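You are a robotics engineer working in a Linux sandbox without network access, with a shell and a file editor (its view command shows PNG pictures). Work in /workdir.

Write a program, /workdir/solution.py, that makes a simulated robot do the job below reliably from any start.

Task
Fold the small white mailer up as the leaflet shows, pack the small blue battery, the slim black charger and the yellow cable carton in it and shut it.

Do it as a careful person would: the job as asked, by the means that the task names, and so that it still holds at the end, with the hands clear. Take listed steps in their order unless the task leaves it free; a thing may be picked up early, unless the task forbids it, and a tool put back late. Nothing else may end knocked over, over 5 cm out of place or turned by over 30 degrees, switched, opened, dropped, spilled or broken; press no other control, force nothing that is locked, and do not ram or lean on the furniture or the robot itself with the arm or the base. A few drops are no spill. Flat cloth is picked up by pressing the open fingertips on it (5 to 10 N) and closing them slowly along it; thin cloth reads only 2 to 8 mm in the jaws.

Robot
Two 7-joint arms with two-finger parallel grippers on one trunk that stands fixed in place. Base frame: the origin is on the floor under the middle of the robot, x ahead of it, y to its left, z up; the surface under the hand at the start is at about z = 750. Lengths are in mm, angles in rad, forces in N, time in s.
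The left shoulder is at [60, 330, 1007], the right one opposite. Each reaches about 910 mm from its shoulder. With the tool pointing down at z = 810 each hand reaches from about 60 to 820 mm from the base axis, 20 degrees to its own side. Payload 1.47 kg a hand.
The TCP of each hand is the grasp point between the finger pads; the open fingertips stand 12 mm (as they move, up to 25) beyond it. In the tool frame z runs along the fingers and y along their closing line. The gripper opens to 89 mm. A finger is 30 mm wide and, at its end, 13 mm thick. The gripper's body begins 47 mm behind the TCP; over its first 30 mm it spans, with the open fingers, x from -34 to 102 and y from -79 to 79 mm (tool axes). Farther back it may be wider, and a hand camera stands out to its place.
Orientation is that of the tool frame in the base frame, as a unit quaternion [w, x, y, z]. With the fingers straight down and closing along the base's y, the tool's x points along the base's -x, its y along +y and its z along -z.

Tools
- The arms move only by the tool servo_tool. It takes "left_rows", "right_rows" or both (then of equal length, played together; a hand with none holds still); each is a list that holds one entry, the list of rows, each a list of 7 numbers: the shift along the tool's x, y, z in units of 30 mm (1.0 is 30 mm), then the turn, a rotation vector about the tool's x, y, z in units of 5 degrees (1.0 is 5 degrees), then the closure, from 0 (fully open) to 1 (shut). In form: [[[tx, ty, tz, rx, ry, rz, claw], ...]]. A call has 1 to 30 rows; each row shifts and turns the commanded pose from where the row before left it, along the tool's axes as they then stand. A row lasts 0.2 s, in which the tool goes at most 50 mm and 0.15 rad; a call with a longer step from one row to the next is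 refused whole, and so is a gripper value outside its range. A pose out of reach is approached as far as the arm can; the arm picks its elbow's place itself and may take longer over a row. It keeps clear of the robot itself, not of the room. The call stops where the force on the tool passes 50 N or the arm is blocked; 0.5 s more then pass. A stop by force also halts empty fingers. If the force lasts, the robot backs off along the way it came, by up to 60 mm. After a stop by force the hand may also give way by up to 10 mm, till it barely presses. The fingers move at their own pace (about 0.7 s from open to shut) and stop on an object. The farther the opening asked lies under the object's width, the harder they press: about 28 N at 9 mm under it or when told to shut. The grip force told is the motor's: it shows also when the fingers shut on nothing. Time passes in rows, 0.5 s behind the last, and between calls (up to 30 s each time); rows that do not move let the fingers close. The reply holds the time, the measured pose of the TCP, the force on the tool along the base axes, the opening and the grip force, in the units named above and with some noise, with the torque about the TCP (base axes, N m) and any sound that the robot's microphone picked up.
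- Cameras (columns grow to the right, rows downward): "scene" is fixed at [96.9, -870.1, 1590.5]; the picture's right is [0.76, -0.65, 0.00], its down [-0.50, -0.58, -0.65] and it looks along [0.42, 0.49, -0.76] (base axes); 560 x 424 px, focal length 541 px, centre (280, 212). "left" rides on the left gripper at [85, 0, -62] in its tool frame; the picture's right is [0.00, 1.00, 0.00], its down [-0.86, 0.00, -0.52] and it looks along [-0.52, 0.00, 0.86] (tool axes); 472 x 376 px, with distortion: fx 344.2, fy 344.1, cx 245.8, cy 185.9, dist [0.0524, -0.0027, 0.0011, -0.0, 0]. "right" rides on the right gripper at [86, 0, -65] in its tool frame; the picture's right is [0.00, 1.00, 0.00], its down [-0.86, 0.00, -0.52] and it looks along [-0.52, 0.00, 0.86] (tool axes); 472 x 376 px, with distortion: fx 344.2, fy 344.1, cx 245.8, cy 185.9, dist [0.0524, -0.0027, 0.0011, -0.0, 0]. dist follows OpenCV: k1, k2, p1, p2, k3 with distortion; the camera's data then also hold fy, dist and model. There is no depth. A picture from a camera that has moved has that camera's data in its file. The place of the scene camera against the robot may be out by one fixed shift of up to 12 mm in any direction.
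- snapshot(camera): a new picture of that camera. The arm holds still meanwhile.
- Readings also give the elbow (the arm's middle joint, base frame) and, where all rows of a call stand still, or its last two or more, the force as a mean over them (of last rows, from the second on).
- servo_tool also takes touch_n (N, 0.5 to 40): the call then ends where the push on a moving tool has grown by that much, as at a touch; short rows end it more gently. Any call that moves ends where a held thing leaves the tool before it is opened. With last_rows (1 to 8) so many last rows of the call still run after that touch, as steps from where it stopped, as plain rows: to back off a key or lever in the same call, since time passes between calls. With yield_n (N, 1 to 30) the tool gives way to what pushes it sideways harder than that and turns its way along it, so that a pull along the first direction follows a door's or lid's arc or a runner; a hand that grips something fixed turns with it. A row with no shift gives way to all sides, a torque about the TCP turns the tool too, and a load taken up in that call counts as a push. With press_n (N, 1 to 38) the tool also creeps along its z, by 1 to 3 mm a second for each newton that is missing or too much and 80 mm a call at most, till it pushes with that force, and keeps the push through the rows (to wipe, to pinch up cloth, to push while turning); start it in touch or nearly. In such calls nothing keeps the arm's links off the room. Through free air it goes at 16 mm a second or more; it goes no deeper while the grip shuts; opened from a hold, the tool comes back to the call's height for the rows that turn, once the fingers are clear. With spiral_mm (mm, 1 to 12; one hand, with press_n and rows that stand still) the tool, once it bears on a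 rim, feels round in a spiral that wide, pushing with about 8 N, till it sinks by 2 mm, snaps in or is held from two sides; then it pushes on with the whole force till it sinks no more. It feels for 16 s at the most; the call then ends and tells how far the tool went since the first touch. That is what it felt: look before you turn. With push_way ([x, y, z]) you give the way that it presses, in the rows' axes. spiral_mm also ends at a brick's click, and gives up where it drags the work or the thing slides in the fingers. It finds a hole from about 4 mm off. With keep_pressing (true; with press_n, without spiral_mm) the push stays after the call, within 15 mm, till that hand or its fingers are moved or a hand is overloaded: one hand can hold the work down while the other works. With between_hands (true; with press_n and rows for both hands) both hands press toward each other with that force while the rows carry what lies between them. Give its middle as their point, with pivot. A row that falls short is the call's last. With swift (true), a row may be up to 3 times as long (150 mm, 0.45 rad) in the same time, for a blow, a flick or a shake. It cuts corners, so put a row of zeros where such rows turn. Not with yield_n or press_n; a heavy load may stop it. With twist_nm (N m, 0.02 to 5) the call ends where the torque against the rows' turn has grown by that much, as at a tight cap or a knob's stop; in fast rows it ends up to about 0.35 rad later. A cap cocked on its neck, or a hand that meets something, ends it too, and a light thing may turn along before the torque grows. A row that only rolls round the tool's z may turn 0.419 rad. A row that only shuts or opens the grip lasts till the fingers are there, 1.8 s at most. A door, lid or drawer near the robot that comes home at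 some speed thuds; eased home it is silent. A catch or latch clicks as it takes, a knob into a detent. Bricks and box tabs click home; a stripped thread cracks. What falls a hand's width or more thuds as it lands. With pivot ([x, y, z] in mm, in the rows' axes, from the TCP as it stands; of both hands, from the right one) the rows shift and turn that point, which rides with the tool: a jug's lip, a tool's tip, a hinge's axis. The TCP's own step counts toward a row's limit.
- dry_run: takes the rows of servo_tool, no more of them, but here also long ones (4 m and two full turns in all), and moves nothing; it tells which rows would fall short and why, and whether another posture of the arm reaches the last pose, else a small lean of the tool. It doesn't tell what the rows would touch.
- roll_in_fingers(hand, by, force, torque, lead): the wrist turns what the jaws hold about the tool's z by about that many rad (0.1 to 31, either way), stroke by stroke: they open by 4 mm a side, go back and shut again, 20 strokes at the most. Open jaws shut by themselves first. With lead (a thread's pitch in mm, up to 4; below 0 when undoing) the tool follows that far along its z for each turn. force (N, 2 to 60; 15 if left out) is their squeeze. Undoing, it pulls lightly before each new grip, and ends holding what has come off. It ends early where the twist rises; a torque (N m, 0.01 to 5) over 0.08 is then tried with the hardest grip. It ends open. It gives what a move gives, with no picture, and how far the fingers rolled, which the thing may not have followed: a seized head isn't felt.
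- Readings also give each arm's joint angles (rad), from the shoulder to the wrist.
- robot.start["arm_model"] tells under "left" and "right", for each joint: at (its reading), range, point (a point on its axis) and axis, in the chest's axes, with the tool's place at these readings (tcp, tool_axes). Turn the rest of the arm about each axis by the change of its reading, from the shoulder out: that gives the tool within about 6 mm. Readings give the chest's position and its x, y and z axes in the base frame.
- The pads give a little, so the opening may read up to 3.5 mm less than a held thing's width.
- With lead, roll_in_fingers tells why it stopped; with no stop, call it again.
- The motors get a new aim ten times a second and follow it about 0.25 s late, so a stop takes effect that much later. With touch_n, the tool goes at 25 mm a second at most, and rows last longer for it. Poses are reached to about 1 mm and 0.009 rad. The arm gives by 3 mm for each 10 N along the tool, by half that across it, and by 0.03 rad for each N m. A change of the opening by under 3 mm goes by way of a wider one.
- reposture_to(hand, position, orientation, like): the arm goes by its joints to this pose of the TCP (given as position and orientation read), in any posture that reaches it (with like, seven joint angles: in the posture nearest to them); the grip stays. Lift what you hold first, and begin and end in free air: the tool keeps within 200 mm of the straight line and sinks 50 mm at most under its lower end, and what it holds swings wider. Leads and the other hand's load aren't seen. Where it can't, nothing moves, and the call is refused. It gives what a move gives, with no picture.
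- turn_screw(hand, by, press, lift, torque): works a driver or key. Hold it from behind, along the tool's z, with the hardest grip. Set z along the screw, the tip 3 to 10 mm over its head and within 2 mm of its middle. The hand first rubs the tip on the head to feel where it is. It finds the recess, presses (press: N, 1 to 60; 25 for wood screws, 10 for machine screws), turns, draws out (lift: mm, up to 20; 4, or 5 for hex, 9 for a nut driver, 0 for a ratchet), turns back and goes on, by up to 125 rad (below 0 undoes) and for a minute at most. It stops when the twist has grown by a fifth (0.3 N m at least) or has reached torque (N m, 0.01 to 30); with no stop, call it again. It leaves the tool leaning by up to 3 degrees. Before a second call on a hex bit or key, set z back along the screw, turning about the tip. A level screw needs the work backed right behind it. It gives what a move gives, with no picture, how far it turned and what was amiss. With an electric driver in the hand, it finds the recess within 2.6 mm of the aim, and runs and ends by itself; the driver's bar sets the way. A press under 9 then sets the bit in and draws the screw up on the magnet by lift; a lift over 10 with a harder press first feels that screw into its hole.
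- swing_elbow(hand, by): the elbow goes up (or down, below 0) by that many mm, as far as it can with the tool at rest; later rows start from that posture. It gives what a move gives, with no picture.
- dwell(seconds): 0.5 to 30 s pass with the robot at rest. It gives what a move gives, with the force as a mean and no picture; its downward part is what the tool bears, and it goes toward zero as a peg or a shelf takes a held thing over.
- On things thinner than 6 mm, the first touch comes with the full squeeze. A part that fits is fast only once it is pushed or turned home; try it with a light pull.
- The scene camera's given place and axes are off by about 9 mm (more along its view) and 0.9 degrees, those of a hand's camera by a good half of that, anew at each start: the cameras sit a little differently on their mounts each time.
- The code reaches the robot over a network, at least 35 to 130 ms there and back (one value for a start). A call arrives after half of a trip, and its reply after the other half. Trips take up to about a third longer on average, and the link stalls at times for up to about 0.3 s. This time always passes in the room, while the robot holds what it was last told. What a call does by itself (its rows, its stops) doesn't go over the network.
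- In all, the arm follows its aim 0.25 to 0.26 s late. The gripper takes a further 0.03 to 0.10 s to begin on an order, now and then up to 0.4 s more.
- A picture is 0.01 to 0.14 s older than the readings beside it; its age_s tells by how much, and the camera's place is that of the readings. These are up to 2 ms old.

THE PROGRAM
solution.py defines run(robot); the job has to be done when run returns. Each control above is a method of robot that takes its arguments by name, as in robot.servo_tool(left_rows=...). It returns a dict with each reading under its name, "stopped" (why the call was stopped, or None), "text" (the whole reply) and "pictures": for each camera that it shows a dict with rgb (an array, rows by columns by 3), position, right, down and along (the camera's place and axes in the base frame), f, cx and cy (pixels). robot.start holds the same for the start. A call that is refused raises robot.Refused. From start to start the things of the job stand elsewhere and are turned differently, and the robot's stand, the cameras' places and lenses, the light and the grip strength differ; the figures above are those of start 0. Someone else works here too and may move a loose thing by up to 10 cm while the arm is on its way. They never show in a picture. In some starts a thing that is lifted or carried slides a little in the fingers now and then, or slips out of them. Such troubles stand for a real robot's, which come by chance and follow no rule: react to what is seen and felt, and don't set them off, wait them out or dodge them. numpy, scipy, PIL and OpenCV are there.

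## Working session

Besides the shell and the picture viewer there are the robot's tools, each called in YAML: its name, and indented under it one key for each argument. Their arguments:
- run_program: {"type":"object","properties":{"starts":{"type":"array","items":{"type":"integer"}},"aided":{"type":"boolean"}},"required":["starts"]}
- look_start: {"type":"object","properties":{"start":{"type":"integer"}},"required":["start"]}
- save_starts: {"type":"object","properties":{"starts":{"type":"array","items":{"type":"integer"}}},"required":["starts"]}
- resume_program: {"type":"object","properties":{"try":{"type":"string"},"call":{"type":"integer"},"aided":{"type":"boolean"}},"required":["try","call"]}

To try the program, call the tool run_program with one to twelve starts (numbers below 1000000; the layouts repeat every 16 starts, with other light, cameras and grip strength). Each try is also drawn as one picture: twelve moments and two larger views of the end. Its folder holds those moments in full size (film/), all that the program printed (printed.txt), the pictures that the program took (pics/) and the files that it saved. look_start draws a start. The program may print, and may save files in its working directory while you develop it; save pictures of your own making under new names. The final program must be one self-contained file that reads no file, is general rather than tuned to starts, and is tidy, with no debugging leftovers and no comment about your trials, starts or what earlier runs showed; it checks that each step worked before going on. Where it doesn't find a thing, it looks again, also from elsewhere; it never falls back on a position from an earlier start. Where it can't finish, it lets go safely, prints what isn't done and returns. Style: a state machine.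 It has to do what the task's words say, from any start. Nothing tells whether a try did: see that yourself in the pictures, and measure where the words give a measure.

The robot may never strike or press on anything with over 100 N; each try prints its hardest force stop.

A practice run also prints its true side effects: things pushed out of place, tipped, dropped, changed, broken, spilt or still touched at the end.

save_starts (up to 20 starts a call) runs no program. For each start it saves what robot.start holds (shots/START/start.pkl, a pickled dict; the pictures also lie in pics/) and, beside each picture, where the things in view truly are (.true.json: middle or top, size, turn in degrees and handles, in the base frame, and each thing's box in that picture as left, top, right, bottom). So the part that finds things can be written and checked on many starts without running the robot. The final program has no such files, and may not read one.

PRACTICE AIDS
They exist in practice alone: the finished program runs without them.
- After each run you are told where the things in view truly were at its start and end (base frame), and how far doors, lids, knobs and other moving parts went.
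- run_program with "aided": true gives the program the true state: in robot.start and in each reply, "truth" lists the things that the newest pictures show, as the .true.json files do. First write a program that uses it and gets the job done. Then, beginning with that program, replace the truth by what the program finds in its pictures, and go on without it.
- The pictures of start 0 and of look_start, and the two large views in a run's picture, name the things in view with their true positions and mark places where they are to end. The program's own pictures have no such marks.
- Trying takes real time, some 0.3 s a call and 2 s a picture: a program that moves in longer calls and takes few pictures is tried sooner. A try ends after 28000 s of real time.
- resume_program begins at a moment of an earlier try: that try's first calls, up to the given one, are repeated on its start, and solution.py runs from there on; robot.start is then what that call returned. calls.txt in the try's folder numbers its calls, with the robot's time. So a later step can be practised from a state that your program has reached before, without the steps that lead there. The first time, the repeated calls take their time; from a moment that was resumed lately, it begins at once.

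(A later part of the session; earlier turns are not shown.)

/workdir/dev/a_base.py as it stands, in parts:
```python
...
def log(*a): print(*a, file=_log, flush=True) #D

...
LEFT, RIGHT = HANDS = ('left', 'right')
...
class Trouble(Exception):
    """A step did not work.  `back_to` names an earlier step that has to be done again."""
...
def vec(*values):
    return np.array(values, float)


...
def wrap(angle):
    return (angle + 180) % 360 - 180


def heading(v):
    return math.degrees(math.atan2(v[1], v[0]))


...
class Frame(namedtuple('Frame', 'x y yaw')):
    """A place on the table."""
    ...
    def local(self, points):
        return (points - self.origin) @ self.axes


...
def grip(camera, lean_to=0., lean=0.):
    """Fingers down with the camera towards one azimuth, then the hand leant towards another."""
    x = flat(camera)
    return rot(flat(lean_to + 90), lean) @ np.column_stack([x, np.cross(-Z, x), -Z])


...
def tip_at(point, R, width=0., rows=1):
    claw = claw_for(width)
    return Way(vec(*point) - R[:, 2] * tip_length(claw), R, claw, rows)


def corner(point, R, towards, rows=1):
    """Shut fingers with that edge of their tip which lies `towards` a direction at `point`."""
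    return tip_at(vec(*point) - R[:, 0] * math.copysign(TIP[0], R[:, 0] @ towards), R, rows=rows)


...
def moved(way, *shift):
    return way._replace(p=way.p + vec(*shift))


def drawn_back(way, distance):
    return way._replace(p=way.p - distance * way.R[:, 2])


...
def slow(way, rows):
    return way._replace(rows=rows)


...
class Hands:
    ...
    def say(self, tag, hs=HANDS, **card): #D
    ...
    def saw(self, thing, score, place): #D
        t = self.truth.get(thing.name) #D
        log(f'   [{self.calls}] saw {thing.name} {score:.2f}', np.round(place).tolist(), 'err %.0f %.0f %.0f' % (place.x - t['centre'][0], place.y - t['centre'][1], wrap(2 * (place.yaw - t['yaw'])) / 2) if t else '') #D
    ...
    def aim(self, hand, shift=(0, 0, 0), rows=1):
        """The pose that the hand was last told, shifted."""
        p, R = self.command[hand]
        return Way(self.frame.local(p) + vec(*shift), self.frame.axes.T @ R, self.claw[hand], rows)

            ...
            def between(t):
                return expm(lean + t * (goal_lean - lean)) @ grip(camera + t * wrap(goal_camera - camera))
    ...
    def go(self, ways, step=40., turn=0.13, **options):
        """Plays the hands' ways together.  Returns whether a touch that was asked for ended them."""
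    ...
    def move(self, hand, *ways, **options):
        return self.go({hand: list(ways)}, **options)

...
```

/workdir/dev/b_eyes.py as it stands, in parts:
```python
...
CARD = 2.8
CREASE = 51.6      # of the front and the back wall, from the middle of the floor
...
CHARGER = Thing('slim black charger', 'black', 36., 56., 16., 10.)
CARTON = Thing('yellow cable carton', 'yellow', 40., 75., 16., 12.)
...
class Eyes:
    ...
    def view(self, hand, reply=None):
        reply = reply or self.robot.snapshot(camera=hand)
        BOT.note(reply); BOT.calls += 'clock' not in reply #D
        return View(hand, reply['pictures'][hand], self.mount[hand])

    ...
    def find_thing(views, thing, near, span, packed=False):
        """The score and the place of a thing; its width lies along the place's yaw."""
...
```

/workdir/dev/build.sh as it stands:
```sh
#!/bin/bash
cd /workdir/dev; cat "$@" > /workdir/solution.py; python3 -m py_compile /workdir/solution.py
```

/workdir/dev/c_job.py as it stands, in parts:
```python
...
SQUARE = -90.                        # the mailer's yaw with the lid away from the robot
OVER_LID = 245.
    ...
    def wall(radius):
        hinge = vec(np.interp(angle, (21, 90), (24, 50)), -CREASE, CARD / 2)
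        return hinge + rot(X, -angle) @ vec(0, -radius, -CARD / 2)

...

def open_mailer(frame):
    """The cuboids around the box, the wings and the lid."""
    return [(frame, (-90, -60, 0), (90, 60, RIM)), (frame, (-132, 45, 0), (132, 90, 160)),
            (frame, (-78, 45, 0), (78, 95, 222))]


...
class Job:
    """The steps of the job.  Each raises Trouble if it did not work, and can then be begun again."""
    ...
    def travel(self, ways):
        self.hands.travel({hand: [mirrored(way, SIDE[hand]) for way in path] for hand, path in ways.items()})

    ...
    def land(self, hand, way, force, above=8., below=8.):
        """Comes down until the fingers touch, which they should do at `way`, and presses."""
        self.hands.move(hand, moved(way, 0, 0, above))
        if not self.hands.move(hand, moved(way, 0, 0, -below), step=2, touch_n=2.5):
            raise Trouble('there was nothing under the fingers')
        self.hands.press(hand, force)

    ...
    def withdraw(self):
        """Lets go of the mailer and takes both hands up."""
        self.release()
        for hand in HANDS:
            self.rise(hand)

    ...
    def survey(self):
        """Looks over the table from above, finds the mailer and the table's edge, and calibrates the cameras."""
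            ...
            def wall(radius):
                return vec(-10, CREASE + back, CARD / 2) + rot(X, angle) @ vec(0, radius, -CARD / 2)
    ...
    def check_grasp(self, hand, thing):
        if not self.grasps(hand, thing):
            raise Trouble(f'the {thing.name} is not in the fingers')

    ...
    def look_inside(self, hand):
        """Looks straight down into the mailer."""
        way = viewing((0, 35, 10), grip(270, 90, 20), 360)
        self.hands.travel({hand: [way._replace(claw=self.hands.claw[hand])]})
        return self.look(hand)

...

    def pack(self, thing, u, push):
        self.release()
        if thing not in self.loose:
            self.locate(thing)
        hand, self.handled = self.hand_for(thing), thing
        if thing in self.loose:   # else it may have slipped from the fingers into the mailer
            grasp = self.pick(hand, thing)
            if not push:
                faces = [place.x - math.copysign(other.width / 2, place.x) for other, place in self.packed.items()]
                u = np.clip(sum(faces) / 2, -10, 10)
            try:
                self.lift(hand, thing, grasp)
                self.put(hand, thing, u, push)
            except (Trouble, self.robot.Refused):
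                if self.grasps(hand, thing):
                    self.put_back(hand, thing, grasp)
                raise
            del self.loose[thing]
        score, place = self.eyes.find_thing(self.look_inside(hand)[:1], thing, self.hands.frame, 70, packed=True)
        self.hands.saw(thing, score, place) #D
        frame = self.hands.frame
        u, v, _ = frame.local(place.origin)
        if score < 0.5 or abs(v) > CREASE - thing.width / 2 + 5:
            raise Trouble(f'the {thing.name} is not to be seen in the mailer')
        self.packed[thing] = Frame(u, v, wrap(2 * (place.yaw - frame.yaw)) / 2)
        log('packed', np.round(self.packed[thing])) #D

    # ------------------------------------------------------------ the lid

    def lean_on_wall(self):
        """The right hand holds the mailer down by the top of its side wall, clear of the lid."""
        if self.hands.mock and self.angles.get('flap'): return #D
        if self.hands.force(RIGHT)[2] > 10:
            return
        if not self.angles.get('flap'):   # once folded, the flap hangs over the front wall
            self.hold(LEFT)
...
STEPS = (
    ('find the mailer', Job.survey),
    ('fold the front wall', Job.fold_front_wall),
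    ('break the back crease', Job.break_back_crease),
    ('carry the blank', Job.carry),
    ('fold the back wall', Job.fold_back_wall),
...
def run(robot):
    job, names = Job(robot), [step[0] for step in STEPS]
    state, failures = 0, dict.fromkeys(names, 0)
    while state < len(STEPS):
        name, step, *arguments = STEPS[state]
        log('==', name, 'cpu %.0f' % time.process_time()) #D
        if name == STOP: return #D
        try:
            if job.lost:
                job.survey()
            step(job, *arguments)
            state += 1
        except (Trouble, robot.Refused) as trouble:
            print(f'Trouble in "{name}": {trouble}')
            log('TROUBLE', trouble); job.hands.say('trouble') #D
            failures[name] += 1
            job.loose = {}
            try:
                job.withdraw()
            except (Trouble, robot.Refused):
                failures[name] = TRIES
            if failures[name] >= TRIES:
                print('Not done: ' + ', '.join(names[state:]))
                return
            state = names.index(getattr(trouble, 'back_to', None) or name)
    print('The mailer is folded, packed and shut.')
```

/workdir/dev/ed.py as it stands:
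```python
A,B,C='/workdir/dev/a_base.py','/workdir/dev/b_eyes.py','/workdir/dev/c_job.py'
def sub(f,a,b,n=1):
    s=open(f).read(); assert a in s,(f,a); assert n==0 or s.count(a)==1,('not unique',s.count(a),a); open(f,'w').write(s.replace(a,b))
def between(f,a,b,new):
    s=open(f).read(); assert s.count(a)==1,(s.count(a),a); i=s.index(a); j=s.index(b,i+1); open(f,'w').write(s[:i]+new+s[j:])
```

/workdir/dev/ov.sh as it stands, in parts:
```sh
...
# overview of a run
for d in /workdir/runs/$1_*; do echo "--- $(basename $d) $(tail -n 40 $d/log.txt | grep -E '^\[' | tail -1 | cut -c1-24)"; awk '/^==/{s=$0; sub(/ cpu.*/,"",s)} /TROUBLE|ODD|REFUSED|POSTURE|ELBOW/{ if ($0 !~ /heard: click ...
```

```bash
cd /workdir && sed -n '/def seek_things/,/def drag(self/p' dev/c_job.py; sed -n '/^class Hands/,$p' dev/a_base.py | grep -v '#D$' | head -230
```

```text
    def seek_things(self, *shapes):
        """Finds the things that are not packed yet.  Other shapes than the flat ones can be allowed."""
        shapes += tuple(thing for thing in (BATTERY, CHARGER, CARTON) if thing not in self.packed)
        self.park(*HANDS)
        frame, found = self.hands.frame, {shape.name: (0.58, None, None) for shape in shapes}
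        for x, y, lean in ((150, 170, 0), (70, 260, 10), (190, 110, 15), (-20, 200, 20), (160, 110, 30)):
            views = self.views_from({
                hand: tip_at((frame.x + x, frame.y - side * y, 300), grip(180 - 15 * side, 0, lean), FULL_OPENING)
                for hand, side in SIDE.items()})
            self.hands.keep('seek', views, frame=tuple(self.hands.frame), edge=self.edge) #D
            for shape in shapes:
                score, place = max(self.eyes.find_thing([view], shape, (self.edge + 200, view.eye[1]), 280)
                                   for view in views)
                self.hands.saw(shape, score, place); log('      height', shape.height) #D
                inside = all(abs(frame.local(place.origin)[:2]) < (80, CREASE))
                if score > found[shape.name][0] and not inside:
                    found[shape.name] = score, shape, place
            if all(score > 0.68 for score, _, _ in found.values()):
                break
        self.loose = {shape: place for _, shape, place in found.values() if shape}
        for shape, place in self.loose.items():
            self.fence[shape.name] = min(self.fence.get(shape.name, math.inf), place.y - 40, frame.y - 250)

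    def hand_for(self, thing):
        """Chooses the hand on a thing's side, and parks the other."""
        hand = LEFT if self.loose.get(thing, self.home).y > self.hands.frame.y else RIGHT
        self.park(OTHER[hand])
        return hand

    def approach(self, hand, thing, way):
        """Goes near a way in a thing's frame and finds the thing anew.  Returns the way in the mailer's frame."""
        before = self.loose[thing]
        self.hands.travel({hand: descent(self.within(before, way))})
        views = [self.eyes.view(hand)]
        score, place = self.eyes.find_thing(views, thing, before, 45)
        self.hands.saw(thing, score, place); self.hands.keep('closer', views, frame=tuple(before), thing=thing.name) #D
        place = place._replace(yaw=before.yaw + wrap(2 * (place.yaw - before.yaw)) / 2)
        if score < 0.45 or norm(place.origin - before.origin) > 20 or abs(place.yaw - before.yaw) > 20:
            missed, self.missed = self.missed, before
            if norm(missed.origin - before.origin) > 6:
                raise Trouble(f'the {thing.name} is not where it was')
            place = before   # a new search has found it there again, so it is the close view that misleads
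        self.loose[thing] = place
        return self.within(place, way)

    def free_place(self, hand, thing, mailer):
        """A place where a thing can be grasped, and to which the way is free with the mailer standing as given."""
        start, obstacles, goals = self.loose[thing], self.obstacles(thing, mailer), []
        for distance, azimuth in itertools.product((45, 85, 125, 165, 205), range(60, 301, 20)):
            path = start.origin + np.linspace(0.25, 1, 4)[:, None] * distance * flat(azimuth)
            goal = Frame(*path[-1, :2], start.yaw)
            margin = min(min(distances(path, cuboid).min() for cuboid in obstacles) - thing.length / 2, 15)
            if margin > -10 and goal.x > self.edge + 60:
                goals.append((min(margin, self.best_grasp(hand, thing, goal)[0]) - distance / 20, goal))
        if not goals:
            raise Trouble(f'the {thing.name} is hemmed in')
        log('free place', round(max(goals)[0])) #D
        return max(goals)[1]

    def drag(self, hand, thing, goal):
class Hands:
    """Moves both hands through poses given in `frame`, and tells their readings in it."""

    def __init__(self, robot):
        self.robot = robot
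        self.reading = robot.start
        self.frame = BASE
        self.heard = ''
        self.arm = {h: Arm(robot.start['arm_model'][h], robot.start['chest position']) for h in HANDS}
        self.claw = {h: float(np.clip(claw_for(self.width(h)), 0, 1)) for h in HANDS}
        self.command = {h: self.measured(h) for h in HANDS}

    def measured(self, hand):
        return vec(*self.reading[hand + '_position']), \
            Rotation.from_quat(np.roll(self.reading[hand + '_orientation'], -1)).as_matrix()

    def joints(self, hand):
        return vec(*self.reading[hand + '_joint angles'])

    def width(self, hand):
        return self.reading[hand + '_width']

    def tip(self, hand):
        p, R = self.measured(hand)
        return self.frame.local(p + R[:, 2] * tip_length(claw_for(self.width(hand))))

    def force(self, hand):
        return vec(*self.reading.get(hand + '_mean force', self.reading[hand + '_ft_force'])) @ self.frame.axes

    def give(self, hand):
        """The arm's compliance in mm/N, which depends on how far it reaches out."""
        out = (self.command[hand][0] - SHOULDER[hand])[:2]
        k = 450 / norm(out)
        stiffness = [[1.72, 0, -0.95 * k ** 0.6], [0, 1.17 * k ** 0.9, 0], [-0.95 * k ** 0.6, 0, 2.11 * k]]
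        axes = rot(Z, heading(out) - self.frame.yaw)
        return axes @ np.linalg.inv(stiffness) @ axes.T

    def aim(self, hand, shift=(0, 0, 0), rows=1):
        """The pose that the hand was last told, shifted."""
        p, R = self.command[hand]
        return Way(self.frame.local(p) + vec(*shift), self.frame.axes.T @ R, self.claw[hand], rows)

    def risen(self, hand, height):
        return self.aim(hand, max(0., height - self.tip(hand)[2]) * Z)

    def unloaded(self, hand, shift=(0, 0, 0), rows=1):
        """The pose in which the hand stands where it does, but bears no load."""
        return self.aim(hand, self.give(hand) @ self.force(hand) + vec(*shift), rows)

    def bearing(self, hand, force):
        """The pose in which the hand would bear `force`."""
        shift = 0.9 * self.give(hand) @ (self.force(hand) - force)
        return self.aim(hand, shift, max(2, math.ceil(norm(shift) / 3.5)))

    def interpolate(self, start, ways, step, turn):
        """One pose a row, in the base frame."""
        p, (lean, camera), poses = start[0], lean_and_camera(start[1]), []
        for way in ways:
            goal = self.frame.world(way.p)
            goal_lean, goal_camera = lean_and_camera(self.frame.axes @ way.R)

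            def between(t):
                return expm(lean + t * (goal_lean - lean)) @ grip(camera + t * wrap(goal_camera - camera))
            angle = 8 * max(norm(logm(between(t).T @ between(t + 1 / 8))) for t in (0, 3 / 8, 7 / 8))
            rows = max(way.rows, math.ceil(norm(goal - p) / step - 1e-6), math.ceil(angle / turn))
            poses += [(p + t * (goal - p), between(t), way.claw) for t in np.arange(1, rows + 1) / rows]
            p, lean, camera = goal, goal_lean, goal_camera
        return poses

    def play(self, poses, **options):
        """One call of the servo."""
        rows = {}
        for hand, path in poses.items():
            (p, R), steps = self.command[hand], []
            for next_p, next_R, claw in path:
                step = (*(next_p - p) @ R / 30, *np.degrees(logm(R.T @ next_R)) / 5, claw)
                steps.append([round(float(value), 5) for value in step])
                p, R = next_p, next_R
            rows[hand + '_rows'] = [steps]
        self.reading = self.robot.servo_tool(**rows, **options)
        self.heard += ' '.join(re.findall(r'heard:.*', self.reading['text']))
        stopped = self.reading['stopped'] or ('out of reach' in self.reading['text'] and 'out of reach')
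        for hand in HANDS if stopped else poses:
            p, R = self.measured(hand)
            if hand in poses:
                aim, turn, self.claw[hand] = poses[hand][-1]
            if stopped:
                self.command[hand] = p, R
                continue
            if norm(self.reading[hand + '_ft_force']) < 2.5:   # in free air the reading shows how the aim has drifted
                aim = aim + min(0.7, 0.1 + norm(aim - self.command[hand][0]) / 150) * (p - aim)
                turn = expm(0.5 * logm(R @ turn.T)) @ turn
            self.command[hand] = aim, turn
        return stopped

    def go(self, ways, step=40., turn=0.13, **options):
        """Plays the hands' ways together.  Returns whether a touch that was asked for ended them."""
        todo = {hand: self.interpolate(self.command[hand], path, step, turn) for hand, path in ways.items() if path}
        remaining = max(map(len, todo.values()), default=0)
        todo = {hand: poses + poses[-1:] * (remaining - len(poses)) for hand, poses in todo.items()}
        while remaining:
            count, before = min(remaining, 30), {hand: (*self.command[hand], self.claw[hand]) for hand in HANDS}
            stopped = self.play({hand: poses[:count] for hand, poses in todo.items()}, **options)
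            if stopped and 'held thing' in stopped:
                # Card that glides along a finger is reported as lost; the steps' own checks tell a real loss.
                row = re.search(r'row (\d+)', self.reading['text'])
                count = min(count, max(1, int(row.group(1)) - 1)) if row else count
                self.take_up({hand: todo[hand][count - 1] if hand in todo else before[hand] for hand in HANDS})
                self.heard += ' lost'
            elif stopped:
                if 'touch_n' in options and 'reach' not in stopped:
                    return True
                raise Trouble(f'the arm stopped ({stopped})')
            todo = {hand: poses[count:] for hand, poses in todo.items()}
            remaining -= count
        return False

    def take_up(self, poses):
        """A stop relaxes both hands; this brings them back to their aims."""
        for _ in range(3):
            stopped = self.play({
                hand: self.interpolate(self.command[hand], [Way(self.frame.local(p), self.frame.axes.T @ R, claw, 4)],
                                       math.inf, math.inf)
                for hand, (p, R, claw) in poses.items()})
            if not stopped:
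                return
            if 'held thing' not in stopped:
                break
        raise Trouble(f'the arm stopped ({stopped})')

    def move(self, hand, *ways, **options):
        return self.go({hand: list(ways)}, **options)

    def in_reach(self, hand, way):
        """The way, shifted level until the wrist is neither too far from its shoulder nor too near either."""
        for name, shoulder in SHOULDER.items():
            x, y, z = self.frame.world(way.p - WRIST * way.R[:, 2]) - shoulder
            distance = math.hypot(x, y)
            allowed = np.clip(distance, 205, math.sqrt(REACH ** 2 - z ** 2) if name == hand else math.inf)
            way = way._replace(p=way.p + (allowed / distance - 1) * vec(x, y, 0) @ self.frame.axes)
        return way

    def wanders(self, hand, ways):
        """Whether the servo would leave the arm in an awkward posture, or swing its elbow out on the way."""
        arm, q = self.arm[hand], self.joints(hand)
        limit = max(ELBOW_OUT, abs(arm.elbow(q)[1]) + 1)
        for p, R, _ in self.interpolate(self.command[hand], ways, *BRISK.values()):
            q = arm.follow(q, p, R)
            if abs(arm.elbow(q)[1]) > limit:
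                return True
        return abs(q - arm.posture(p, R)).max() > 0.5

    def by_joints(self, hand, way):
        """Goes to a pose and into the posture that suits it."""
        arm, goal = self.arm[hand], (self.frame.world(way.p), self.frame.axes @ way.R)
        if abs(way.claw - self.claw[hand]) > 0.01:
            self.move(hand, self.aim(hand)._replace(claw=way.claw))
        height = max(0., min(self.tip(hand)[2], way.p[2]))
        stations = arm.stations(self.joints(hand), arm.posture(*goal), 8 + height / 6)
        for q in stations:
            p, R = goal if q is stations[-1] else arm.forward(q)[:2]
            self.reading = self.robot.reposture_to(
                hand=hand, position=p.tolist(), orientation=np.roll(Rotation.from_matrix(R).as_quat(), 1).tolist(),
                like=np.clip(q, *arm.model['range'].T).tolist())
            self.command[hand] = self.measured(hand)
            if self.reading['stopped']:
                raise Trouble(f"the arm stopped ({self.reading['stopped']})")

    def travel(self, ways):
        """Brisk moves through free air, one hand after the other."""
        for hand, path in ways.items():
            plain = []
            for way in (self.in_reach(hand, way) for way in path):
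                if not self.wanders(hand, plain + [way]):
                    plain.append(way)
                    continue
                self.move(hand, *plain, **BRISK)
                plain = []
                try:
                    self.by_joints(hand, way)
                except self.robot.Refused:
                    plain = [way]
            self.move(hand, *plain, **BRISK)

    def press(self, hand, force):
        """Builds up a downward push in two steps."""
        for share in (0.75, 1.):
            self.move(hand, self.bearing(hand, share * force * Z))
```

```bash
cd /workdir && ls -d runs/0[5-8][0-9]_* | wc -l; grep -H "pack the" runs/0[5-8][0-9]_*/printed.txt | sed 's/runs\///; s/\/printed.txt//; s/Trouble in//' | grep -v "^08[5689]" | cut -c1-130; sed -n 10,55p dev/b_eyes.py
```

```text
157
064_start0:Not done: fold the right ears, fold the left ears, fold the left side, fold the right side, pack the charger, pack the 
064_start1:Not done: fold the right ears, fold the left ears, fold the left side, fold the right side, pack the charger, pack the 
064_start14:Not done: fold the right side, pack the charger, pack the cable carton, pack the battery, fold the left wing, fold the
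064_start7:Not done: fold the back wall, fold the right ears, fold the left ears, fold the left side, fold the right side, pack th
064_start8:Not done: fold the right ears, fold the left ears, fold the left side, fold the right side, pack the charger, pack the 
064_start9:Not done: fold the right ears, fold the left ears, fold the left side, fold the right side, pack the charger, pack the 
065_start1:Not done: fold the left side, fold the right side, pack the charger, pack the cable carton, pack the battery, fold the 
065_start14:Not done: fold the right side, pack the charger, pack the cable carton, pack the battery, fold the left wing, fold the
067_start20: "pack the charger": the slim black charger is not in the fingers
067_start20: "pack the battery": the small blue battery is not in the fingers
067_start27: "pack the charger": the slim black charger is not in the fingers
067_start27: "pack the battery": the small blue battery is not in the fingers
068_start32:Not done: fold the right side, pack the charger, pack the cable carton, pack the battery, fold the left wing, fold the
068_start33: "pack the battery": the small blue battery is not in the fingers
068_start39:Not done: fold the left side, fold the right side, pack the charger, pack the cable carton, pack the battery, fold the
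068_start43: "pack the battery": something is in the way of the small blue battery
068_start43: "pack the battery": the arm stopped (stopped (left hand): the held thing left the tool; the commanded pose is now the
068_start43: "pack the battery": something is in the way of the small blue battery
068_start43: "pack the battery": something is in the way of the small blue battery
068_start43: "pack the battery": something is in the way of the small blue battery
068_start43:Not done: pack the battery, fold the left wing, fold the right wing, fold the flap, shut the lid
068_start46:Not done: fold the left side, fold the right side, pack the charger, pack the cable carton, pack the battery, fold the
068_start47: "pack the battery": the small blue battery is not where it was
068_start47: "pack the battery": the small blue battery is not where it was
068_start47: "pack the battery": the small blue battery is not where it was
068_start47: "pack the battery": the small blue battery is not where it was
068_start47: "pack the battery": the small blue battery is not where it was
068_start47:Not done: pack the battery, fold the left wing, fold the right wing, fold the flap, shut the lid
070_start50: "pack the battery": the fingers met the top of the small blue battery
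070_start50: "pack the battery": the mailer is not where it was
070_start55: "pack the battery": the small blue battery is not in the fingers
070_start58: "pack the cable carton": there was nothing under the fingers
070_start59: "pack the charger": the slim black charger is not in the fingers
070_start61: "pack the charger": the arm stopped (stopped (right hand): the held thing left the tool; the commanded pose is now th
070_start62:Not done: fold the right ears, fold the left ears, fold the left side, fold the right side, pack the charger, pack the
070_start63: "pack the battery": the small blue battery is not in the fingers
070_start63: "pack the battery": the small blue battery is not in the fingers
076_start67: "pack the cable carton": the yellow cable carton is not in the fingers
076_start67: "pack the cable carton": the fingers met the top of the yellow cable carton
076_start67: "pack the battery": the small blue battery is not in the fingers
076_start67: "pack the battery": the small blue battery is not in the fingers
076_start71: "pack the charger": the slim black charger is not where it was
076_start71: "pack the charger": the slim black charger is not where it was
076_start71: "pack the charger": the slim black charger is not where it was
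076_start71: "pack the charger": the slim black charger is not where it was
076_start71: "pack the charger": the slim black charger is not where it was
076_start71:Not done: pack the charger, pack the cable carton, pack the battery, fold the left wing, fold the right wing, fold the
076_start72: "pack the charger": there was nothing under the fingers
076_start73: "pack the cable carton": the yellow cable carton is not in the fingers
076_start73: "pack the battery": the small blue battery is not in the fingers
076_start75: "pack the charger": there was nothing under the fingers
078_start105: "pack the charger": there was nothing under the fingers
078_start105: "pack the charger": the arm stopped (out of reach)
078_start110: "pack the cable carton": the arm stopped (stopped (right hand): the held thing left the tool; the commanded pose is 
078_start110: "pack the cable carton": the yellow cable carton is not in the fingers
078_start110: "pack the battery": the small blue battery is not in the fingers
078_start116: "pack the battery": the small blue battery is not in the fingers
078_start116: "pack the battery": the arm stopped (stopped (left hand): the held thing left the tool; the commanded pose is now th
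078_start116: "pack the battery": the arm stopped (stopped (left hand): the held thing left the tool; the commanded pose is now th
078_start95: "pack the cable carton": the arm stopped (stopped (right hand): the held thing left the tool; the commanded pose is n
078_start97: "pack the cable carton": there was nothing under the fingers
079_start129: "pack the cable carton": there was nothing under the fingers
079_start133: "pack the charger": there was nothing under the fingers
079_start136: "pack the battery": the small blue battery is not in the fingers
079_start139: "pack the charger": there was nothing under the fingers
080_start137: "pack the charger": the fingers met the top of the slim black charger
080_start144: "pack the battery": the arm stopped (stopped (left hand): the held thing left the tool; the commanded pose is now th
080_start151: "pack the charger": the slim black charger is not in the fingers
080_start152: "pack the battery": the fingers met the top of the small blue battery
081_start165: "pack the battery": the small blue battery is not in the fingers
081_start169: "pack the charger": there was nothing under the fingers
081_start169: "pack the charger": the arm stopped (out of reach)
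081_start169: "pack the charger": the arm stopped (out of reach)
081_start171: "pack the cable carton": there was nothing under the fingers
084_start178: "pack the charger": the slim black charger is not in the fingers
084_start185: "pack the cable carton": the yellow cable carton is not in the fingers
084_start189: "pack the cable carton": the fingers met the top of the yellow cable carton
084_start191: "pack the charger": the slim black charger is not in the fingers
084_start191: "pack the charger": the slim black charger is not in the fingers
084_start191: "pack the charger": the slim black charger is hemmed in
084_start191: "pack the charger": the slim black charger is hemmed in
084_start191: "pack the charger": the slim black charger is hemmed in
084_start191: "pack the charger": the slim black charger is hemmed in
084_start191: "pack the charger": the slim black charger is hemmed in
084_start191: "pack the charger": the slim black charger is hemmed in
084_start191:Not done: pack the charger, pack the cable carton, pack the battery, fold the left wing, fold the right wing, fold th
087_start192: "pack the battery": the small blue battery is not in the fingers
087_start196: "pack the battery": the arm stopped (stopped (left hand): the held thing left the tool; the commanded pose is now th
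087_start199: "pack the cable carton": the yellow cable carton is not in the fingers

Panel = namedtuple('Panel', 'parent hinge axis outline')


def mailer_panels():
    """The panels as they lie in the flat blank, parents first."""
    def symmetric(half):
        return half + [(-x, y) for x, y in reversed(half)]

    panels = {
        'floor': Panel(None, (0, 0), X, symmetric([(88.2, -CREASE), (88.2, CREASE)])),
        'front': Panel('floor', (0, -CREASE), -X,
                       symmetric([(84.7, -CREASE), (84.7, -114.4), (10.5, -114.4), (7.4, -107), (0.5, -104)])),
        'back': Panel('floor', (0, CREASE), X, symmetric([(84.7, CREASE), (84.7, 114.4)])),
        'lid': Panel('back', (0, 114.4), X, symmetric([(77.3, 114.4), (77.3, 214)])),
        'flap': Panel('lid', (0, 214), X, symmetric([(72, 214), (72, 250), (69, 260), (62, 266.5), (52, 269)]))}
    ear = [(84.7, 54.3), (130, 54.3), (132.5, 57), (132.5, 95.5), (107.5, 110.3), (84.7, 111.3)]
    wing = [(77.3, 116.5), (88, 118), (100, 124), (112, 134), (122, 146), (130.5, 159), (130.5, 186.5), (77.3, 205)]
    for hand, side in SIDE.items():
        for name, parent, outline in (
                ('outer', 'floor', [(88.2, -52), (151.3, -52), (151.3, 52), (88.2, 52)]),
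                ('top', hand + ' outer', [(151.3, -48.5), (158.1, -48.5), (158.1, 48.5), (151.3, 48.5)]),
                ('inner', hand + ' top', [(158.1, -48.2), (217.7, -45.3), (217.7, 45.3), (158.1, 48.2)]),
                ('front ear', 'front', [(x, -y) for x, y in ear]),
                ('back ear', 'back', ear),
                ('wing', 'lid', wing)):
            panels[f'{hand} {name}'] = Panel(parent, (side * outline[0][0], 0), -side * Y,
                                             [(side * x, y) for x, y in outline])
    return panels


PANELS = mailer_panels()


def folded(angles):
    """Each panel's outline and normal with the creases at these angles."""
    tipped = rot(-X, angles.get('tipped', 0.))   # the lid's weight can tip the floor up about its back crease
    placed, faces = {None: (tipped, CREASE * (Y - tipped @ Y))}, {}
    for name, panel in PANELS.items():
        R, shift = placed[panel.parent]
        turn, hinge = rot(panel.axis, angles.get(name, 0.)), vec(*panel.hinge, CARD / 2)
        R, shift = placed[name] = R @ turn, R @ (hinge - turn @ hinge) + shift
        faces[name] = np.array([vec(*point, CARD / 2) for point in panel.outline]) @ R.T + shift, R[:, 2]
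    return faces
```

```bash
cd /workdir && sed -n '/def hold(self/,/def seek_things/p' dev/c_job.py | grep -v '#D$' | sed -n '1,75p'; echo ......; sed -n '/def fold_wing/,/def seek_things/p' dev/c_job.py | grep -v '#D$'
```

```text
    def hold(self, hand, low=False, swing=False):
        """The hand clamps the front wall, brings the mailer before the other hand and holds it down.

        A `low` hold reaches to the floor and has its camera outwards, clear of a hand over the side wall.
        With `swing` the other hand needs room to swing a panel round.  Returns that hand's picture.
        """
        hands, worker = self.hands, OTHER[hand]
        stance = Stance(SIDE[hand], 50, 8.5, 0, 7, 4) if low else Stance(SIDE[hand], 40, 30, 180, 0, 5)
        inward, outward = FROM_BESIDE, viewing((50, -20, 20), grip(350, 0, 7), 320)
        if not self.held or self.held[:2] != (hand, stance):
            self.release()
            self.travel({worker: self.by_way_of_side(worker, FROM_BESIDE),
                         hand: self.by_way_of_side(hand, outward if low else inward)})
            self.look(hand)
            self.pinch(hand, stance)
        place, frame = self.home, hands.frame
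        if worker == RIGHT and swing:   # the further from the table's edge, the more may stand on the right
            place = place._replace(y=place.y + max(0., place.x - self.edge - 110))
        if norm(place.origin - frame.origin) > 15 or frame.x < 370 or abs(wrap(place.yaw - frame.yaw)) > 6:
            self.shift_to(place)
        hands.press(hand, 14)
        self.follow()
        self.travel({worker: [inward]})
        return self.look(worker)[0]

    def by_way_of_side(self, hand, way):
        """A path that does any large roll beside the mailer."""
        up = mirrored(self.hands.risen(hand, 150), SIDE[hand])
        camera, goal = lean_and_camera(up.R)[1], lean_and_camera(way.R)[1]
        if abs(wrap(goal - camera)) < 50:
            return [up, way]
        return [up, tip_at((160, -30, 175), grip(camera)), tip_at((170, -20, 175), grip(goal)), way]

    # ------------------------------------------------------------ front and back wall

    def carry_path(self):
        """The places on the way to the work place: the blank is turned near the table's edge, where there is room."""
        start, goal = self.hands.frame, self.home
        turn = wrap(goal.yaw - start.yaw)
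        if abs(turn) < 45:
            return [Frame(*(vec(*start) + t * vec(goal.x - start.x, goal.y - start.y, turn))) for t in (0, 0.5, 1)]
        return [start] + [Frame(max(goal.x, 400.), goal.y + math.copysign(20, turn), start.yaw + t * turn)
                          for t in np.linspace(0, 1, 2 + int(abs(turn) / 18))] + [goal]

    def plan(self):
        """Shares out the work on the flat blank so that the arms keep clear of their limits and of each other."""
        frame, options = self.hands.frame, []

        def trial(hand, side, *ways):
            tried = [self.ease(hand, frame, mirrored(way, side)) for way in ways]
            return min(ease for ease, _ in tried), [arm for _, arm in tried]

        for worker, side in itertools.product(HANDS, (-1, 1)):
            holds = {azimuth: trial(OTHER[worker], side, holding(ON_FLOOR, azimuth, 0),
                                    holding(ON_BACK_WALL, azimuth, 0))
                     for azimuth in (95, 110, 130, 150)}
            lifts = {lift: trial(worker, side, corner((22, -118, 0), grip(lift[0]), Y), on_front_wall(lift, 21, 48),
                                 on_front_wall(lift, 140, 55)) for lift in LIFTS}
            for pinch in (0, 180):
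                way = jaws(Stance(1, 50, 7, pinch, 0, 0), 0)
                pinching = trial(worker, side, way, moved(way, 0, 43, 83))
                carrying = min(self.ease(worker, place, mirrored(self.aloft(way), side))[0]
                               for place in self.carry_path())
                for (azimuth, hold), (lift, lifting) in itertools.product(holds.items(), lifts.items()):
                    margins = (hold[0], lifting[0], pinching[0], carrying, gap(hold[1][1], pinching[1][1]),
                               min(gap(hold[1][0], arm) for arm in lifting[1]))
                    unusual = 2 * (side != SIDE[worker]) + LIFTS.index(lift) + abs(azimuth - 110) / 20
                    options.append((tightness(*margins) + 100 * unusual, Plan(worker, side, azimuth, lift, pinch)))
        return min(options)[1]

    @staticmethod
    def aloft(way):
        """The pinching hand's pose for carrying, tipped so that the blank does not droop."""
        return moved(turned(way, vec(0, -CREASE, 0), rot(X, 16)), 0, 0, 48)

......
    def fold_wing(self, hand):
        R = from_the_side(-10)
        self.hold(OTHER[hand], swing=True)
        self.travel({hand: [tip_at((170, -10, 125), R), behind_wing(0, 50, 28)]})
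        self.swing_in(hand, behind_wing)
        angles = {**self.angles, f'{hand} wing': 90.}
        self.travel({hand: [tip_at((150, 0, 170), R), FROM_BESIDE]})
        if self.eyes.stands_out(self.eyes.view(hand), self.hands.frame, angles, {f'{hand} wing': 20.}) > 0.5:
            raise Trouble('the wing still stands out')
        self.angles = angles

    # ------------------------------------------------------------ packing

    def obstacles(self, thing, mailer):
        """The mailer, the other things, and whatever may stand beyond the things on the right and at the back."""
        far = 2000.
        others = [(place, (-other.width / 2, -other.length / 2, 0), (other.width / 2, other.length / 2, other.height))
                  for other, place in self.loose.items() if other is not thing]
        beyond = [(BASE, (self.edge + 455, -far, 0), (far, far, 130)),
                  (BASE, (self.edge + 200, -far, 0), (far, self.fence[thing.name], 270))]
        return open_mailer(mailer) + others + beyond

    def room(self, hand, thing, place, way):
        """The least margin of a hand that comes down to a thing."""
        obstacles, path = self.obstacles(thing, self.hands.frame), [*descent(way), way]
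        margins = [clearance(place.world(way.p), place.axes @ way.R, FULL_OPENING * (1 - way.claw), obstacles)
                   for way in path]
        return min(*margins, *(self.ease(hand, place, way)[0] for way in path[::2]))

    def best_grasp(self, hand, thing, place):
        """The margin and the pose of the better grasp across a thing's width."""
        ways = [tip_at((0, 0, thing.height - 10), grip(camera, camera, 10), thing.width + 24) for camera in (90, 270)]
        return max(((self.room(hand, thing, place, way), way) for way in ways), key=lambda option: option[0])

    def park(self, *hands):
        """Takes hands to their own sides, higher than the lid."""
        self.travel({hand: [mirrored(self.hands.risen(hand, 150), SIDE[hand]),
                            tip_at((220, 10, OVER_LID), grip(250))] for hand in hands})

    def seek_things(self, *shapes):
```

```bash
cd /workdir && python3 - <<'E'
import glob,re,math,numpy as np
D={'charger':(36,56),'carton':(40,75),'battery':(55,71)}
rows={k:[] for k in D}
for f in sorted(glob.glob('runs/0[67][0-9]_*/log.txt')+glob.glob('runs/08[0-4]_*/log.txt')):
    cur=None
    for l in open(f):
        if l.startswith('== pack'):
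            cur=[k for k in D if k in l][0]
        if l.startswith('packed') and cur:
            u,v,y=map(float,re.findall(r'-?\d+\.?\d*',l))
            w,L=D[cur]; c,s=abs(math.cos(math.radians(y))),abs(math.sin(math.radians(y)))
            rows[cur].append((abs(u)+(w*c+L*s)/2, v-(L*c+w*s)/2, u,v,y,f.split('/')[1]))
for k,r in rows.items():
    a=np.array([x[:2] for x in r]); print(k,len(r),'side',np.percentile(a[:,0],[0,10,50,90,100]).round(),'front',np.percentile(a[:,1],[0,10,50,90,100]).round())
    print('   ',[(round(x[0]),round(x[1]),x[2:]) for x in r if x[0]>75 or x[1]<-42])
E
sed -n 405,416p runs/089_start191/calls.txt; sed -n '/^def grip/,/^class Arm/p' dev/a_base.py | grep -v '^$' | head -90
```

```text
charger 65 side [68. 70. 72. 75. 76.] front [-29. -27. -22. -18. -18.]
    [(76, -22, (-58.0, 6.0, 0.0, '070_start59')), (75, -21, (-57.0, 7.0, -1.0, '076_start66')), (76, -19, (-56.0, 10.0, -4.0, '079_start130')), (76, -20, (-57.0, 9.0, -2.0, '079_start137'))]
carton 65 side [65. 68. 70. 72. 74.] front [-45. -38. -36. -33. -31.]
    [(69, -45, (48.0, -7.0, 1.0, '068_start44'))]
battery 63 side [28. 29. 31. 34. 36.] front [-46. -41. -34. -31. -27.]
    [(29, -44, (1.0, -8.0, 1.0, '076_start65')), (30, -42, (-3.0, -7.0, -0.0, '079_start137')), (30, -46, (-2.0, -11.0, 0.0, '080_start149'))]
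405 814.0 s servo_tool
406 816.2 s servo_tool
407 816.3 s snapshot
408 818.3 s servo_tool
409 820.3 s servo_tool
410 825.1 s reposture_to
411 826.4 s servo_tool
412 826.5 s snapshot
413 828.1 s servo_tool
414 829.7 s servo_tool
415 831.3 s servo_tool
416 833.5 s servo_tool
def grip(camera, lean_to=0., lean=0.):
    """Fingers down with the camera towards one azimuth, then the hand leant towards another."""
    x = flat(camera)
    return rot(flat(lean_to + 90), lean) @ np.column_stack([x, np.cross(-Z, x), -Z])
def lean_and_camera(R):
    """The reverse of `grip`: the lean as a rotation vector, and the camera's azimuth."""
    axis = np.cross(-Z, R[:, 2])
    lean = axis / norm(axis) * math.atan2(norm(axis), -R[2, 2]) if norm(axis) > 1e-9 else np.zeros(3)
    return lean, heading(expm(-lean) @ R[:, 0])
def tip_at(point, R, width=0., rows=1):
    claw = claw_for(width)
    return Way(vec(*point) - R[:, 2] * tip_length(claw), R, claw, rows)
def corner(point, R, towards, rows=1):
    """Shut fingers with that edge of their tip which lies `towards` a direction at `point`."""
    return tip_at(vec(*point) - R[:, 0] * math.copysign(TIP[0], R[:, 0] @ towards), R, rows=rows)
def viewing(point, R, distance, width=0.):
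    """The hand's camera looks at `point` from this distance."""
    return Way(vec(*point) - R @ (CAMERA + distance * GAZE), R, claw_for(width), 1)
def moved(way, *shift):
    return way._replace(p=way.p + vec(*shift))
def drawn_back(way, distance):
    return way._replace(p=way.p - distance * way.R[:, 2])
def turned(way, point, R):
    return way._replace(p=point + R @ (way.p - point), R=R @ way.R)
def slow(way, rows):
    return way._replace(rows=rows)
def mirrored(way, side):
    if side > 0:
        return way
    mirror = np.diag([-1., 1, 1])
    return way._replace(p=mirror @ way.p, R=mirror @ way.R @ np.diag([1., -1, 1]))
# ---------------------------------------------------------------- motion
class Arm:
```

```bash
cd /workdir && cp dev/c_job.py dev/c_job_v4.py && PYTHONPATH=dev python3 - <<'E'
from ed import *
sub(C,'''def open_mailer(frame):''','''def off_the_walls(thing, place):
    """The shift that takes a packed thing well clear of the side walls and the front wall."""
    across, along, _ = abs(place.axes) @ vec(thing.width, thing.length, 0) / 2
    return vec(np.clip(place.x, across - 68, 68 - across) - place.x, max(0., along - 36 - place.y), 0)


def open_mailer(frame):''')
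between(C,'''        score, place = self.eyes.find_thing(self.look_inside(hand)[:1], thing, self.hands.frame, 70, packed=True)''',
'''    # ------------------------------------------------------------ the lid''','''        self.settle(hand, thing)

''')
sub(C,'''    def pack(self, thing, u, push):''','''    def find_packed(self, hand, thing):
        """The place of a thing in the mailer's frame."""
        score, place = self.eyes.find_thing(self.look_inside(hand)[:1], thing, self.hands.frame, 70, packed=True)
        self.hands.saw(thing, score, place) #D
        frame = self.hands.frame
        u, v, _ = frame.local(place.origin)
        if score < 0.5 or abs(v) > CREASE - thing.width / 2 + 5:
            raise Trouble(f'the {thing.name} is not to be seen in the mailer')
        log('packed', np.round([u, v, wrap(2 * (place.yaw - frame.yaw)) / 2])) #D
        return Frame(u, v, wrap(2 * (place.yaw - frame.yaw)) / 2)

    def settle(self, hand, thing):
        """Checks that a thing is in the mailer, and drags it off the walls along which the wings and the flap go."""
        hands, place = self.hands, self.find_packed(hand, thing)
        for _ in range(2):
            shift = off_the_walls(thing, place)
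            if abs(shift).max() < 8.5:
                break
            u, v = np.clip(place.x, -54, 54), np.clip(place.y, -36, 5)
            way = corner((u, v, CARD + thing.height), grip(270, heading((-u, -54)), 12), -Z)
            above = moved(way, 0, -25, OVER_LID - 20), moved(way, 0, 0, 110)
            hands.travel({hand: above})
            self.land(hand, way, 4, above=35)
            hands.say('on it', [hand]) #D
            hands.move(hand, hands.aim(hand, 1.2 * shift), step=4)
            hands.say('dragged in', [hand]) #D
            hands.move(hand, hands.aim(hand, 15 * Z, rows=2), *above[::-1])
            place = self.find_packed(hand, thing)
        self.packed[thing] = place

    def pack(self, thing, u, push):''')
E
sed -n '/    def pack(self/,/the lid$/p' dev/c_job.py | tail -12
cat > dev/x5.py <<'E'


def run(robot):
    job = Job(robot); hands = job.hands
    for h in HANDS: job.eyes.view(h)
    job.edge = 280; hands.frame = Frame(374, 4, SQUARE); job.home = Frame(380, 4, SQUARE)
    job.angles = {'front': 86., 'back': 86., 'lid': 1., **{f'{h} {n}': 90. for h in HANDS for n in ('outer', 'top', 'inner', 'front ear', 'back ear')}}
    job.packed = {CHARGER: Frame(7, -9, 3)}
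    job.settle(RIGHT, CARTON)
    for name, step, *a in STEPS[11:]:
        log('==', name)
        for _ in range(2):
            try:
                if job.lost: job.survey()
                step(job, *a); break
            except (Trouble, robot.Refused) as trouble:
                print('TROUBLE', name, trouble); log('TROUBLE', trouble); job.loose = {}; job.withdraw()
        else: return
    print('DONE')
E
dev/build.sh a_base.py b_eyes.py c_job.py x5.py; python3 -c "import ast;ast.parse(open('solution.py').read())"; grep -n -A12 "^class Frame" dev/a_base.py
```

```text
                u = np.clip(sum(faces) / 2, -10, 10)
            try:
                self.lift(hand, thing, grasp)
                self.put(hand, thing, u, push)
            except (Trouble, self.robot.Refused):
                if self.grasps(hand, thing):
                    self.put_back(hand, thing, grasp)
                raise
            del self.loose[thing]
        self.settle(hand, thing)

    # ------------------------------------------------------------ the lid
91:class Frame(namedtuple('Frame', 'x y yaw')):
92-    """A place on the table."""
93-
94-    @property
95-    def origin(self):
96-        return vec(self.x, self.y, TABLE)
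97-
98-    @property
99-    def axes(self):
100-        return rot(Z, self.yaw)
101-
102-    def world(self, points):
103-        return points @ self.axes.T + self.origin
```

resume_program:
  try: "089_start191"
  call: 412
  aided: true

```text
start 191: the program crashed; ended at 827 s after 4 calls; force stops 0; side effects: spares charger was dropped, not set down; picture: runs/090_start191/film.png
truly, at the start (base frame, mm): small white mailer middle [478.0, 22.0, 751.0], turned -81.0 degrees; small blue battery middle [532.0, 260.0, 759.0], turned 156.0 degrees; small white mailer inside top [482.0, 23.0, 753.0], turned -81.0 degrees; slim black charger middle [591.0, -328.0, 758.0], turned 149.0 degrees; yellow cable carton middle [651.0, -177.0, 758.0], turned -46.0 degrees; small white mailer left front ear middle [381.0, 116.0, 751.0], turned to 0.0 degrees (shut 90.0, open 0.0); small white mailer left outer wall middle [459.0, 141.0, 752.0], turned to 0.0 degrees (shut 90.0, open 0.0); small white mailer front wall middle [396.0, 10.0, 751.0], turned to 0.0 degrees (shut 90.0, open 0.0); small white mailer left wall top middle [454.0, 175.0, 752.0], turned to 0.0 degrees (shut 90.0, open 0.0); mailer leaflet middle [595.0, -617.0, 883.0], turned -91.0 degrees; small white mailer left inner wall middle [449.0, 209.0, 752.0], turned to 0.0 degrees (shut 90.0, open 0.0); small white mailer left back ear middle [542.0, 141.0, 751.0], turned to 0.0 degrees (shut 90.0, open 0.0); small white mailer back wall middle [560.0, 35.0, 751.0], turned to -0.0 degrees (shut 90.0, open 0.0); small white mailer right front ear middle [413.0, -97.0, 751.0], turned to 0.0 degrees (shut 90.0, open 0.0); small white mailer right outer wall middle [496.0, -96.0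, 752.0], turned to 0.0 degrees (shut 90.0, open 0.0); small white mailer left lid wing middle [625.0, 146.0, 751.0], turned to 0.0 degrees (shut 90.0, open 0.0)
truly, at the end (base frame, mm): small white mailer middle [375.0, 2.0, 751.0], turned -90.0 degrees; small blue battery middle [534.0, 260.0, 759.0], turned 157.0 degrees; small white mailer inside top [379.0, 2.0, 753.0], turned -90.0 degrees; slim black charger middle [393.0, 12.0, 761.0], turned 88.0 degrees; yellow cable carton middle [612.0, -133.0, 758.0], turned -35.0 degrees; small white mailer tuck flap middle [444.0, 1.0, 941.0], turned to 1.0 degrees (shut 90.0, open 0.0); small white mailer lid middle [437.0, 1.0, 864.0], turned to 0.5 degrees (shut 90.0, open 0.0); small white mailer left lid wing middle [437.0, 101.0, 864.0], turned to 1.3 degrees (shut 90.0, open 0.0); small white mailer right lid wing middle [436.0, -99.0, 864.0], turned to 0.3 degrees (shut 90.0, open 0.0); small white mailer left wall top middle [375.0, 87.0, 815.0], turned to 90.5 degrees (shut 90.0, open 0.0); small white mailer right wall top middle [374.0, -83.0, 814.0], turned to 91.1 degrees (shut 90.0, open 0.0); small white mailer back wall middle [429.0, 1.0, 783.0], turned to 84.2 degrees (shut 90.0, open 0.0); small white mailer front wall middle [321.0, 2.0, 783.0], turned to 85.2 degrees (shut 90.0, open 0.0); small white mailer left inner wall middle [375.0, 83.0, 784.0], turned to 88.9 degrees (shut 90.0, open 0.0); small white mailer left back ear middle [407.0, 87.0, 784.0], turned to 89.4 degrees (shut 90.0, open 0.0); small white mailer right inner wall middle [374.0, -80.0, 784.0], turned to 88.3 degrees (shut 90.0, open 0.0)
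truly, parts that move: small white mailer left front ear turns from 90 (shut) to 0 (open) degrees: 0 at the start, 0 to 89.4 on the way, 89.4 at the end; small white mailer left outer wall turns from 90 (shut) to 0 (open) degrees: 0 at the start, 0 to 89.5 on the way, 89.5 at the end; small white mailer front wall turns from 90 (shut) to 0 (open) degrees: 0 at the start, 0 to 85.2 on the way, 85.2 at the end; small white mailer left wall top turns from 90 (shut) to 0 (open) degrees: 0 at the start, 0 to 90.5 on the way, 90.5 at the end; small white mailer left inner wall turns from 90 (shut) to 0 (open) degrees: 0 at the start, 0 to 88.9 on the way, 88.9 at the end; small white mailer left back ear turns from 90 (shut) to 0 (open) degrees: 0 at the start, 0 to 89.4 on the way, 89.4 at the end; small white mailer back wall turns from 90 (shut) to 0 (open) degrees: -0 at the start, -0 to 84.2 on the way, 84.2 at the end; small white mailer right front ear turns from 90 (shut) to 0 (open) degrees: 0 at the start, 0 to 89.4 on the way, 89.4 at the end
Traceback (most recent call last):
  File "solution.py", line 1952, in run
    job.settle(RIGHT, CARTON)
    ~~~~~~~~~~^^^^^^^^^^^^^^^
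  File "solution.py", line 1767, in settle
    hands, place = self.hands, self.find_packed(hand, thing)
                               ~~~~~~~~~~~~~~~~^^^^^^^^^^^^^
  File "solution.py", line 1761, in find_packed
    raise Trouble(f'the {thing.name} is not to be seen in the mailer')
<run_path>.Trouble: the yellow cable carton is not to be seen in the mailer
```

```bash
cd /workdir && cp dev/final_v4.py solution.py && diff <(cat dev/c_job_v4.py) dev/c_job.py | head -70; ls runs | tail -3
```

```text
117a118,123
> def off_the_walls(thing, place):
>     """The shift that takes a packed thing well clear of the side walls and the front wall."""
>     across, along, _ = abs(place.axes) @ vec(thing.width, thing.length, 0) / 2
>     return vec(np.clip(place.x, across - 68, 68 - across) - place.x, max(0., along - 36 - place.y), 0)
> 
> 
937a944,973
>     def find_packed(self, hand, thing):
>         """The place of a thing in the mailer's frame."""
>         score, place = self.eyes.find_thing(self.look_inside(hand)[:1], thing, self.hands.frame, 70, packed=True)
>         self.hands.saw(thing, score, place) #D
>         frame = self.hands.frame
>         u, v, _ = frame.local(place.origin)
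>         if score < 0.5 or abs(v) > CREASE - thing.width / 2 + 5:
>             raise Trouble(f'the {thing.name} is not to be seen in the mailer')
>         log('packed', np.round([u, v, wrap(2 * (place.yaw - frame.yaw)) / 2])) #D
>         return Frame(u, v, wrap(2 * (place.yaw - frame.yaw)) / 2)
> 
>     def settle(self, hand, thing):
>         """Checks that a thing is in the mailer, and drags it off the walls along which the wings and the flap go."""
>         hands, place = self.hands, self.find_packed(hand, thing)
>         for _ in range(2):
>             shift = off_the_walls(thing, place)
>             if abs(shift).max() < 8.5:
>                 break
>             u, v = np.clip(place.x, -54, 54), np.clip(place.y, -36, 5)
>             way = corner((u, v, CARD + thing.height), grip(270, heading((-u, -54)), 12), -Z)
>             above = moved(way, 0, -25, OVER_LID - 20), moved(way, 0, 0, 110)
>             hands.travel({hand: above})
>             self.land(hand, way, 4, above=35)
>             hands.say('on it', [hand]) #D
>             hands.move(hand, hands.aim(hand, 1.2 * shift), step=4)
>             hands.say('dragged in', [hand]) #D
>             hands.move(hand, hands.aim(hand, 15 * Z, rows=2), *above[::-1])
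>             place = self.find_packed(hand, thing)
>         self.packed[thing] = place
> 
956,963c992
<         score, place = self.eyes.find_thing(self.look_inside(hand)[:1], thing, self.hands.frame, 70, packed=True)
<         self.hands.saw(thing, score, place) #D
<         frame = self.hands.frame
<         u, v, _ = frame.local(place.origin)
<         if score < 0.5 or abs(v) > CREASE - thing.width / 2 + 5:
<             raise Trouble(f'the {thing.name} is not to be seen in the mailer')
<         self.packed[thing] = Frame(u, v, wrap(2 * (place.yaw - frame.yaw)) / 2)
<         log('packed', np.round(self.packed[thing])) #D
---
>         self.settle(hand, thing)
088_start191
089_start191
090_start191
```

```bash
cd /workdir && cat > dev/x5.py <<'E'


def run(robot):
    job = Job(robot); hands = job.hands
    for h in HANDS: job.eyes.view(h)
    job.edge = 280; hands.frame = Frame(374, 4, SQUARE); job.home = Frame(380, 4, SQUARE)
    job.angles = {'front': 86., 'back': 86., 'lid': 1., **{f'{h} {n}': 90. for h in HANDS for n in ('outer', 'top', 'inner', 'front ear', 'back ear')}}
    job.withdraw(); job.survey(); job.settle(RIGHT, CHARGER)
    def bad_put(hand, thing, u, push):
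        R = grip(270, 270, 3); v = -49.7 + thing.length / 2
        u, push = (40, 1) if thing is CARTON else (-25, 0)
        at = lambda u, z, w, rows=1: tip_at((u, v, z), R, w, rows)
        held = lambda z, dv=0: moved(at(u, z, thing.width), 0, dv, 0)._replace(claw=1.)
        job.look_inside(hand); job.check_grasp(hand, thing)
        low = thing.height - 10 + CARD + (0 if push else 16)
        hands.move(hand, held(OVER_LID, -10), held(130, 6), held(60, 6), held(low + 3, 6), slow(held(low + 2), 3))
        hands.move(hand, held(low), step=5, touch_n=4)
        ways = [at(u, low, thing.width + 8, 4), at(u, 40, thing.width + 8, 2)]
        if push:
            ways += [at(11, 30, 0, 3), at(11, 12, 0, 2), at(71 - thing.width, 12, 0, 6), at(20, 14, 0)]
        hands.move(hand, *ways, drawn_back(slow(ways[-1], 2), 90), moved(drawn_back(ways[-1], 90), 0, -10, OVER_LID - 100))
    job.put = bad_put
    for name, step, *a in STEPS[10:]:
        log('==', name)
        for _ in range(3):
            try:
                if job.lost: job.survey()
                step(job, *a); break
            except (Trouble, robot.Refused) as trouble:
                print('TROUBLE', name, trouble); log('TROUBLE', trouble); job.loose = {}; job.withdraw()
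        else: return
    print('DONE')
E
dev/build.sh a_base.py b_eyes.py c_job.py x5.py; python3 -c "import ast;ast.parse(open('solution.py').read())"
```

```text
(no output)
```

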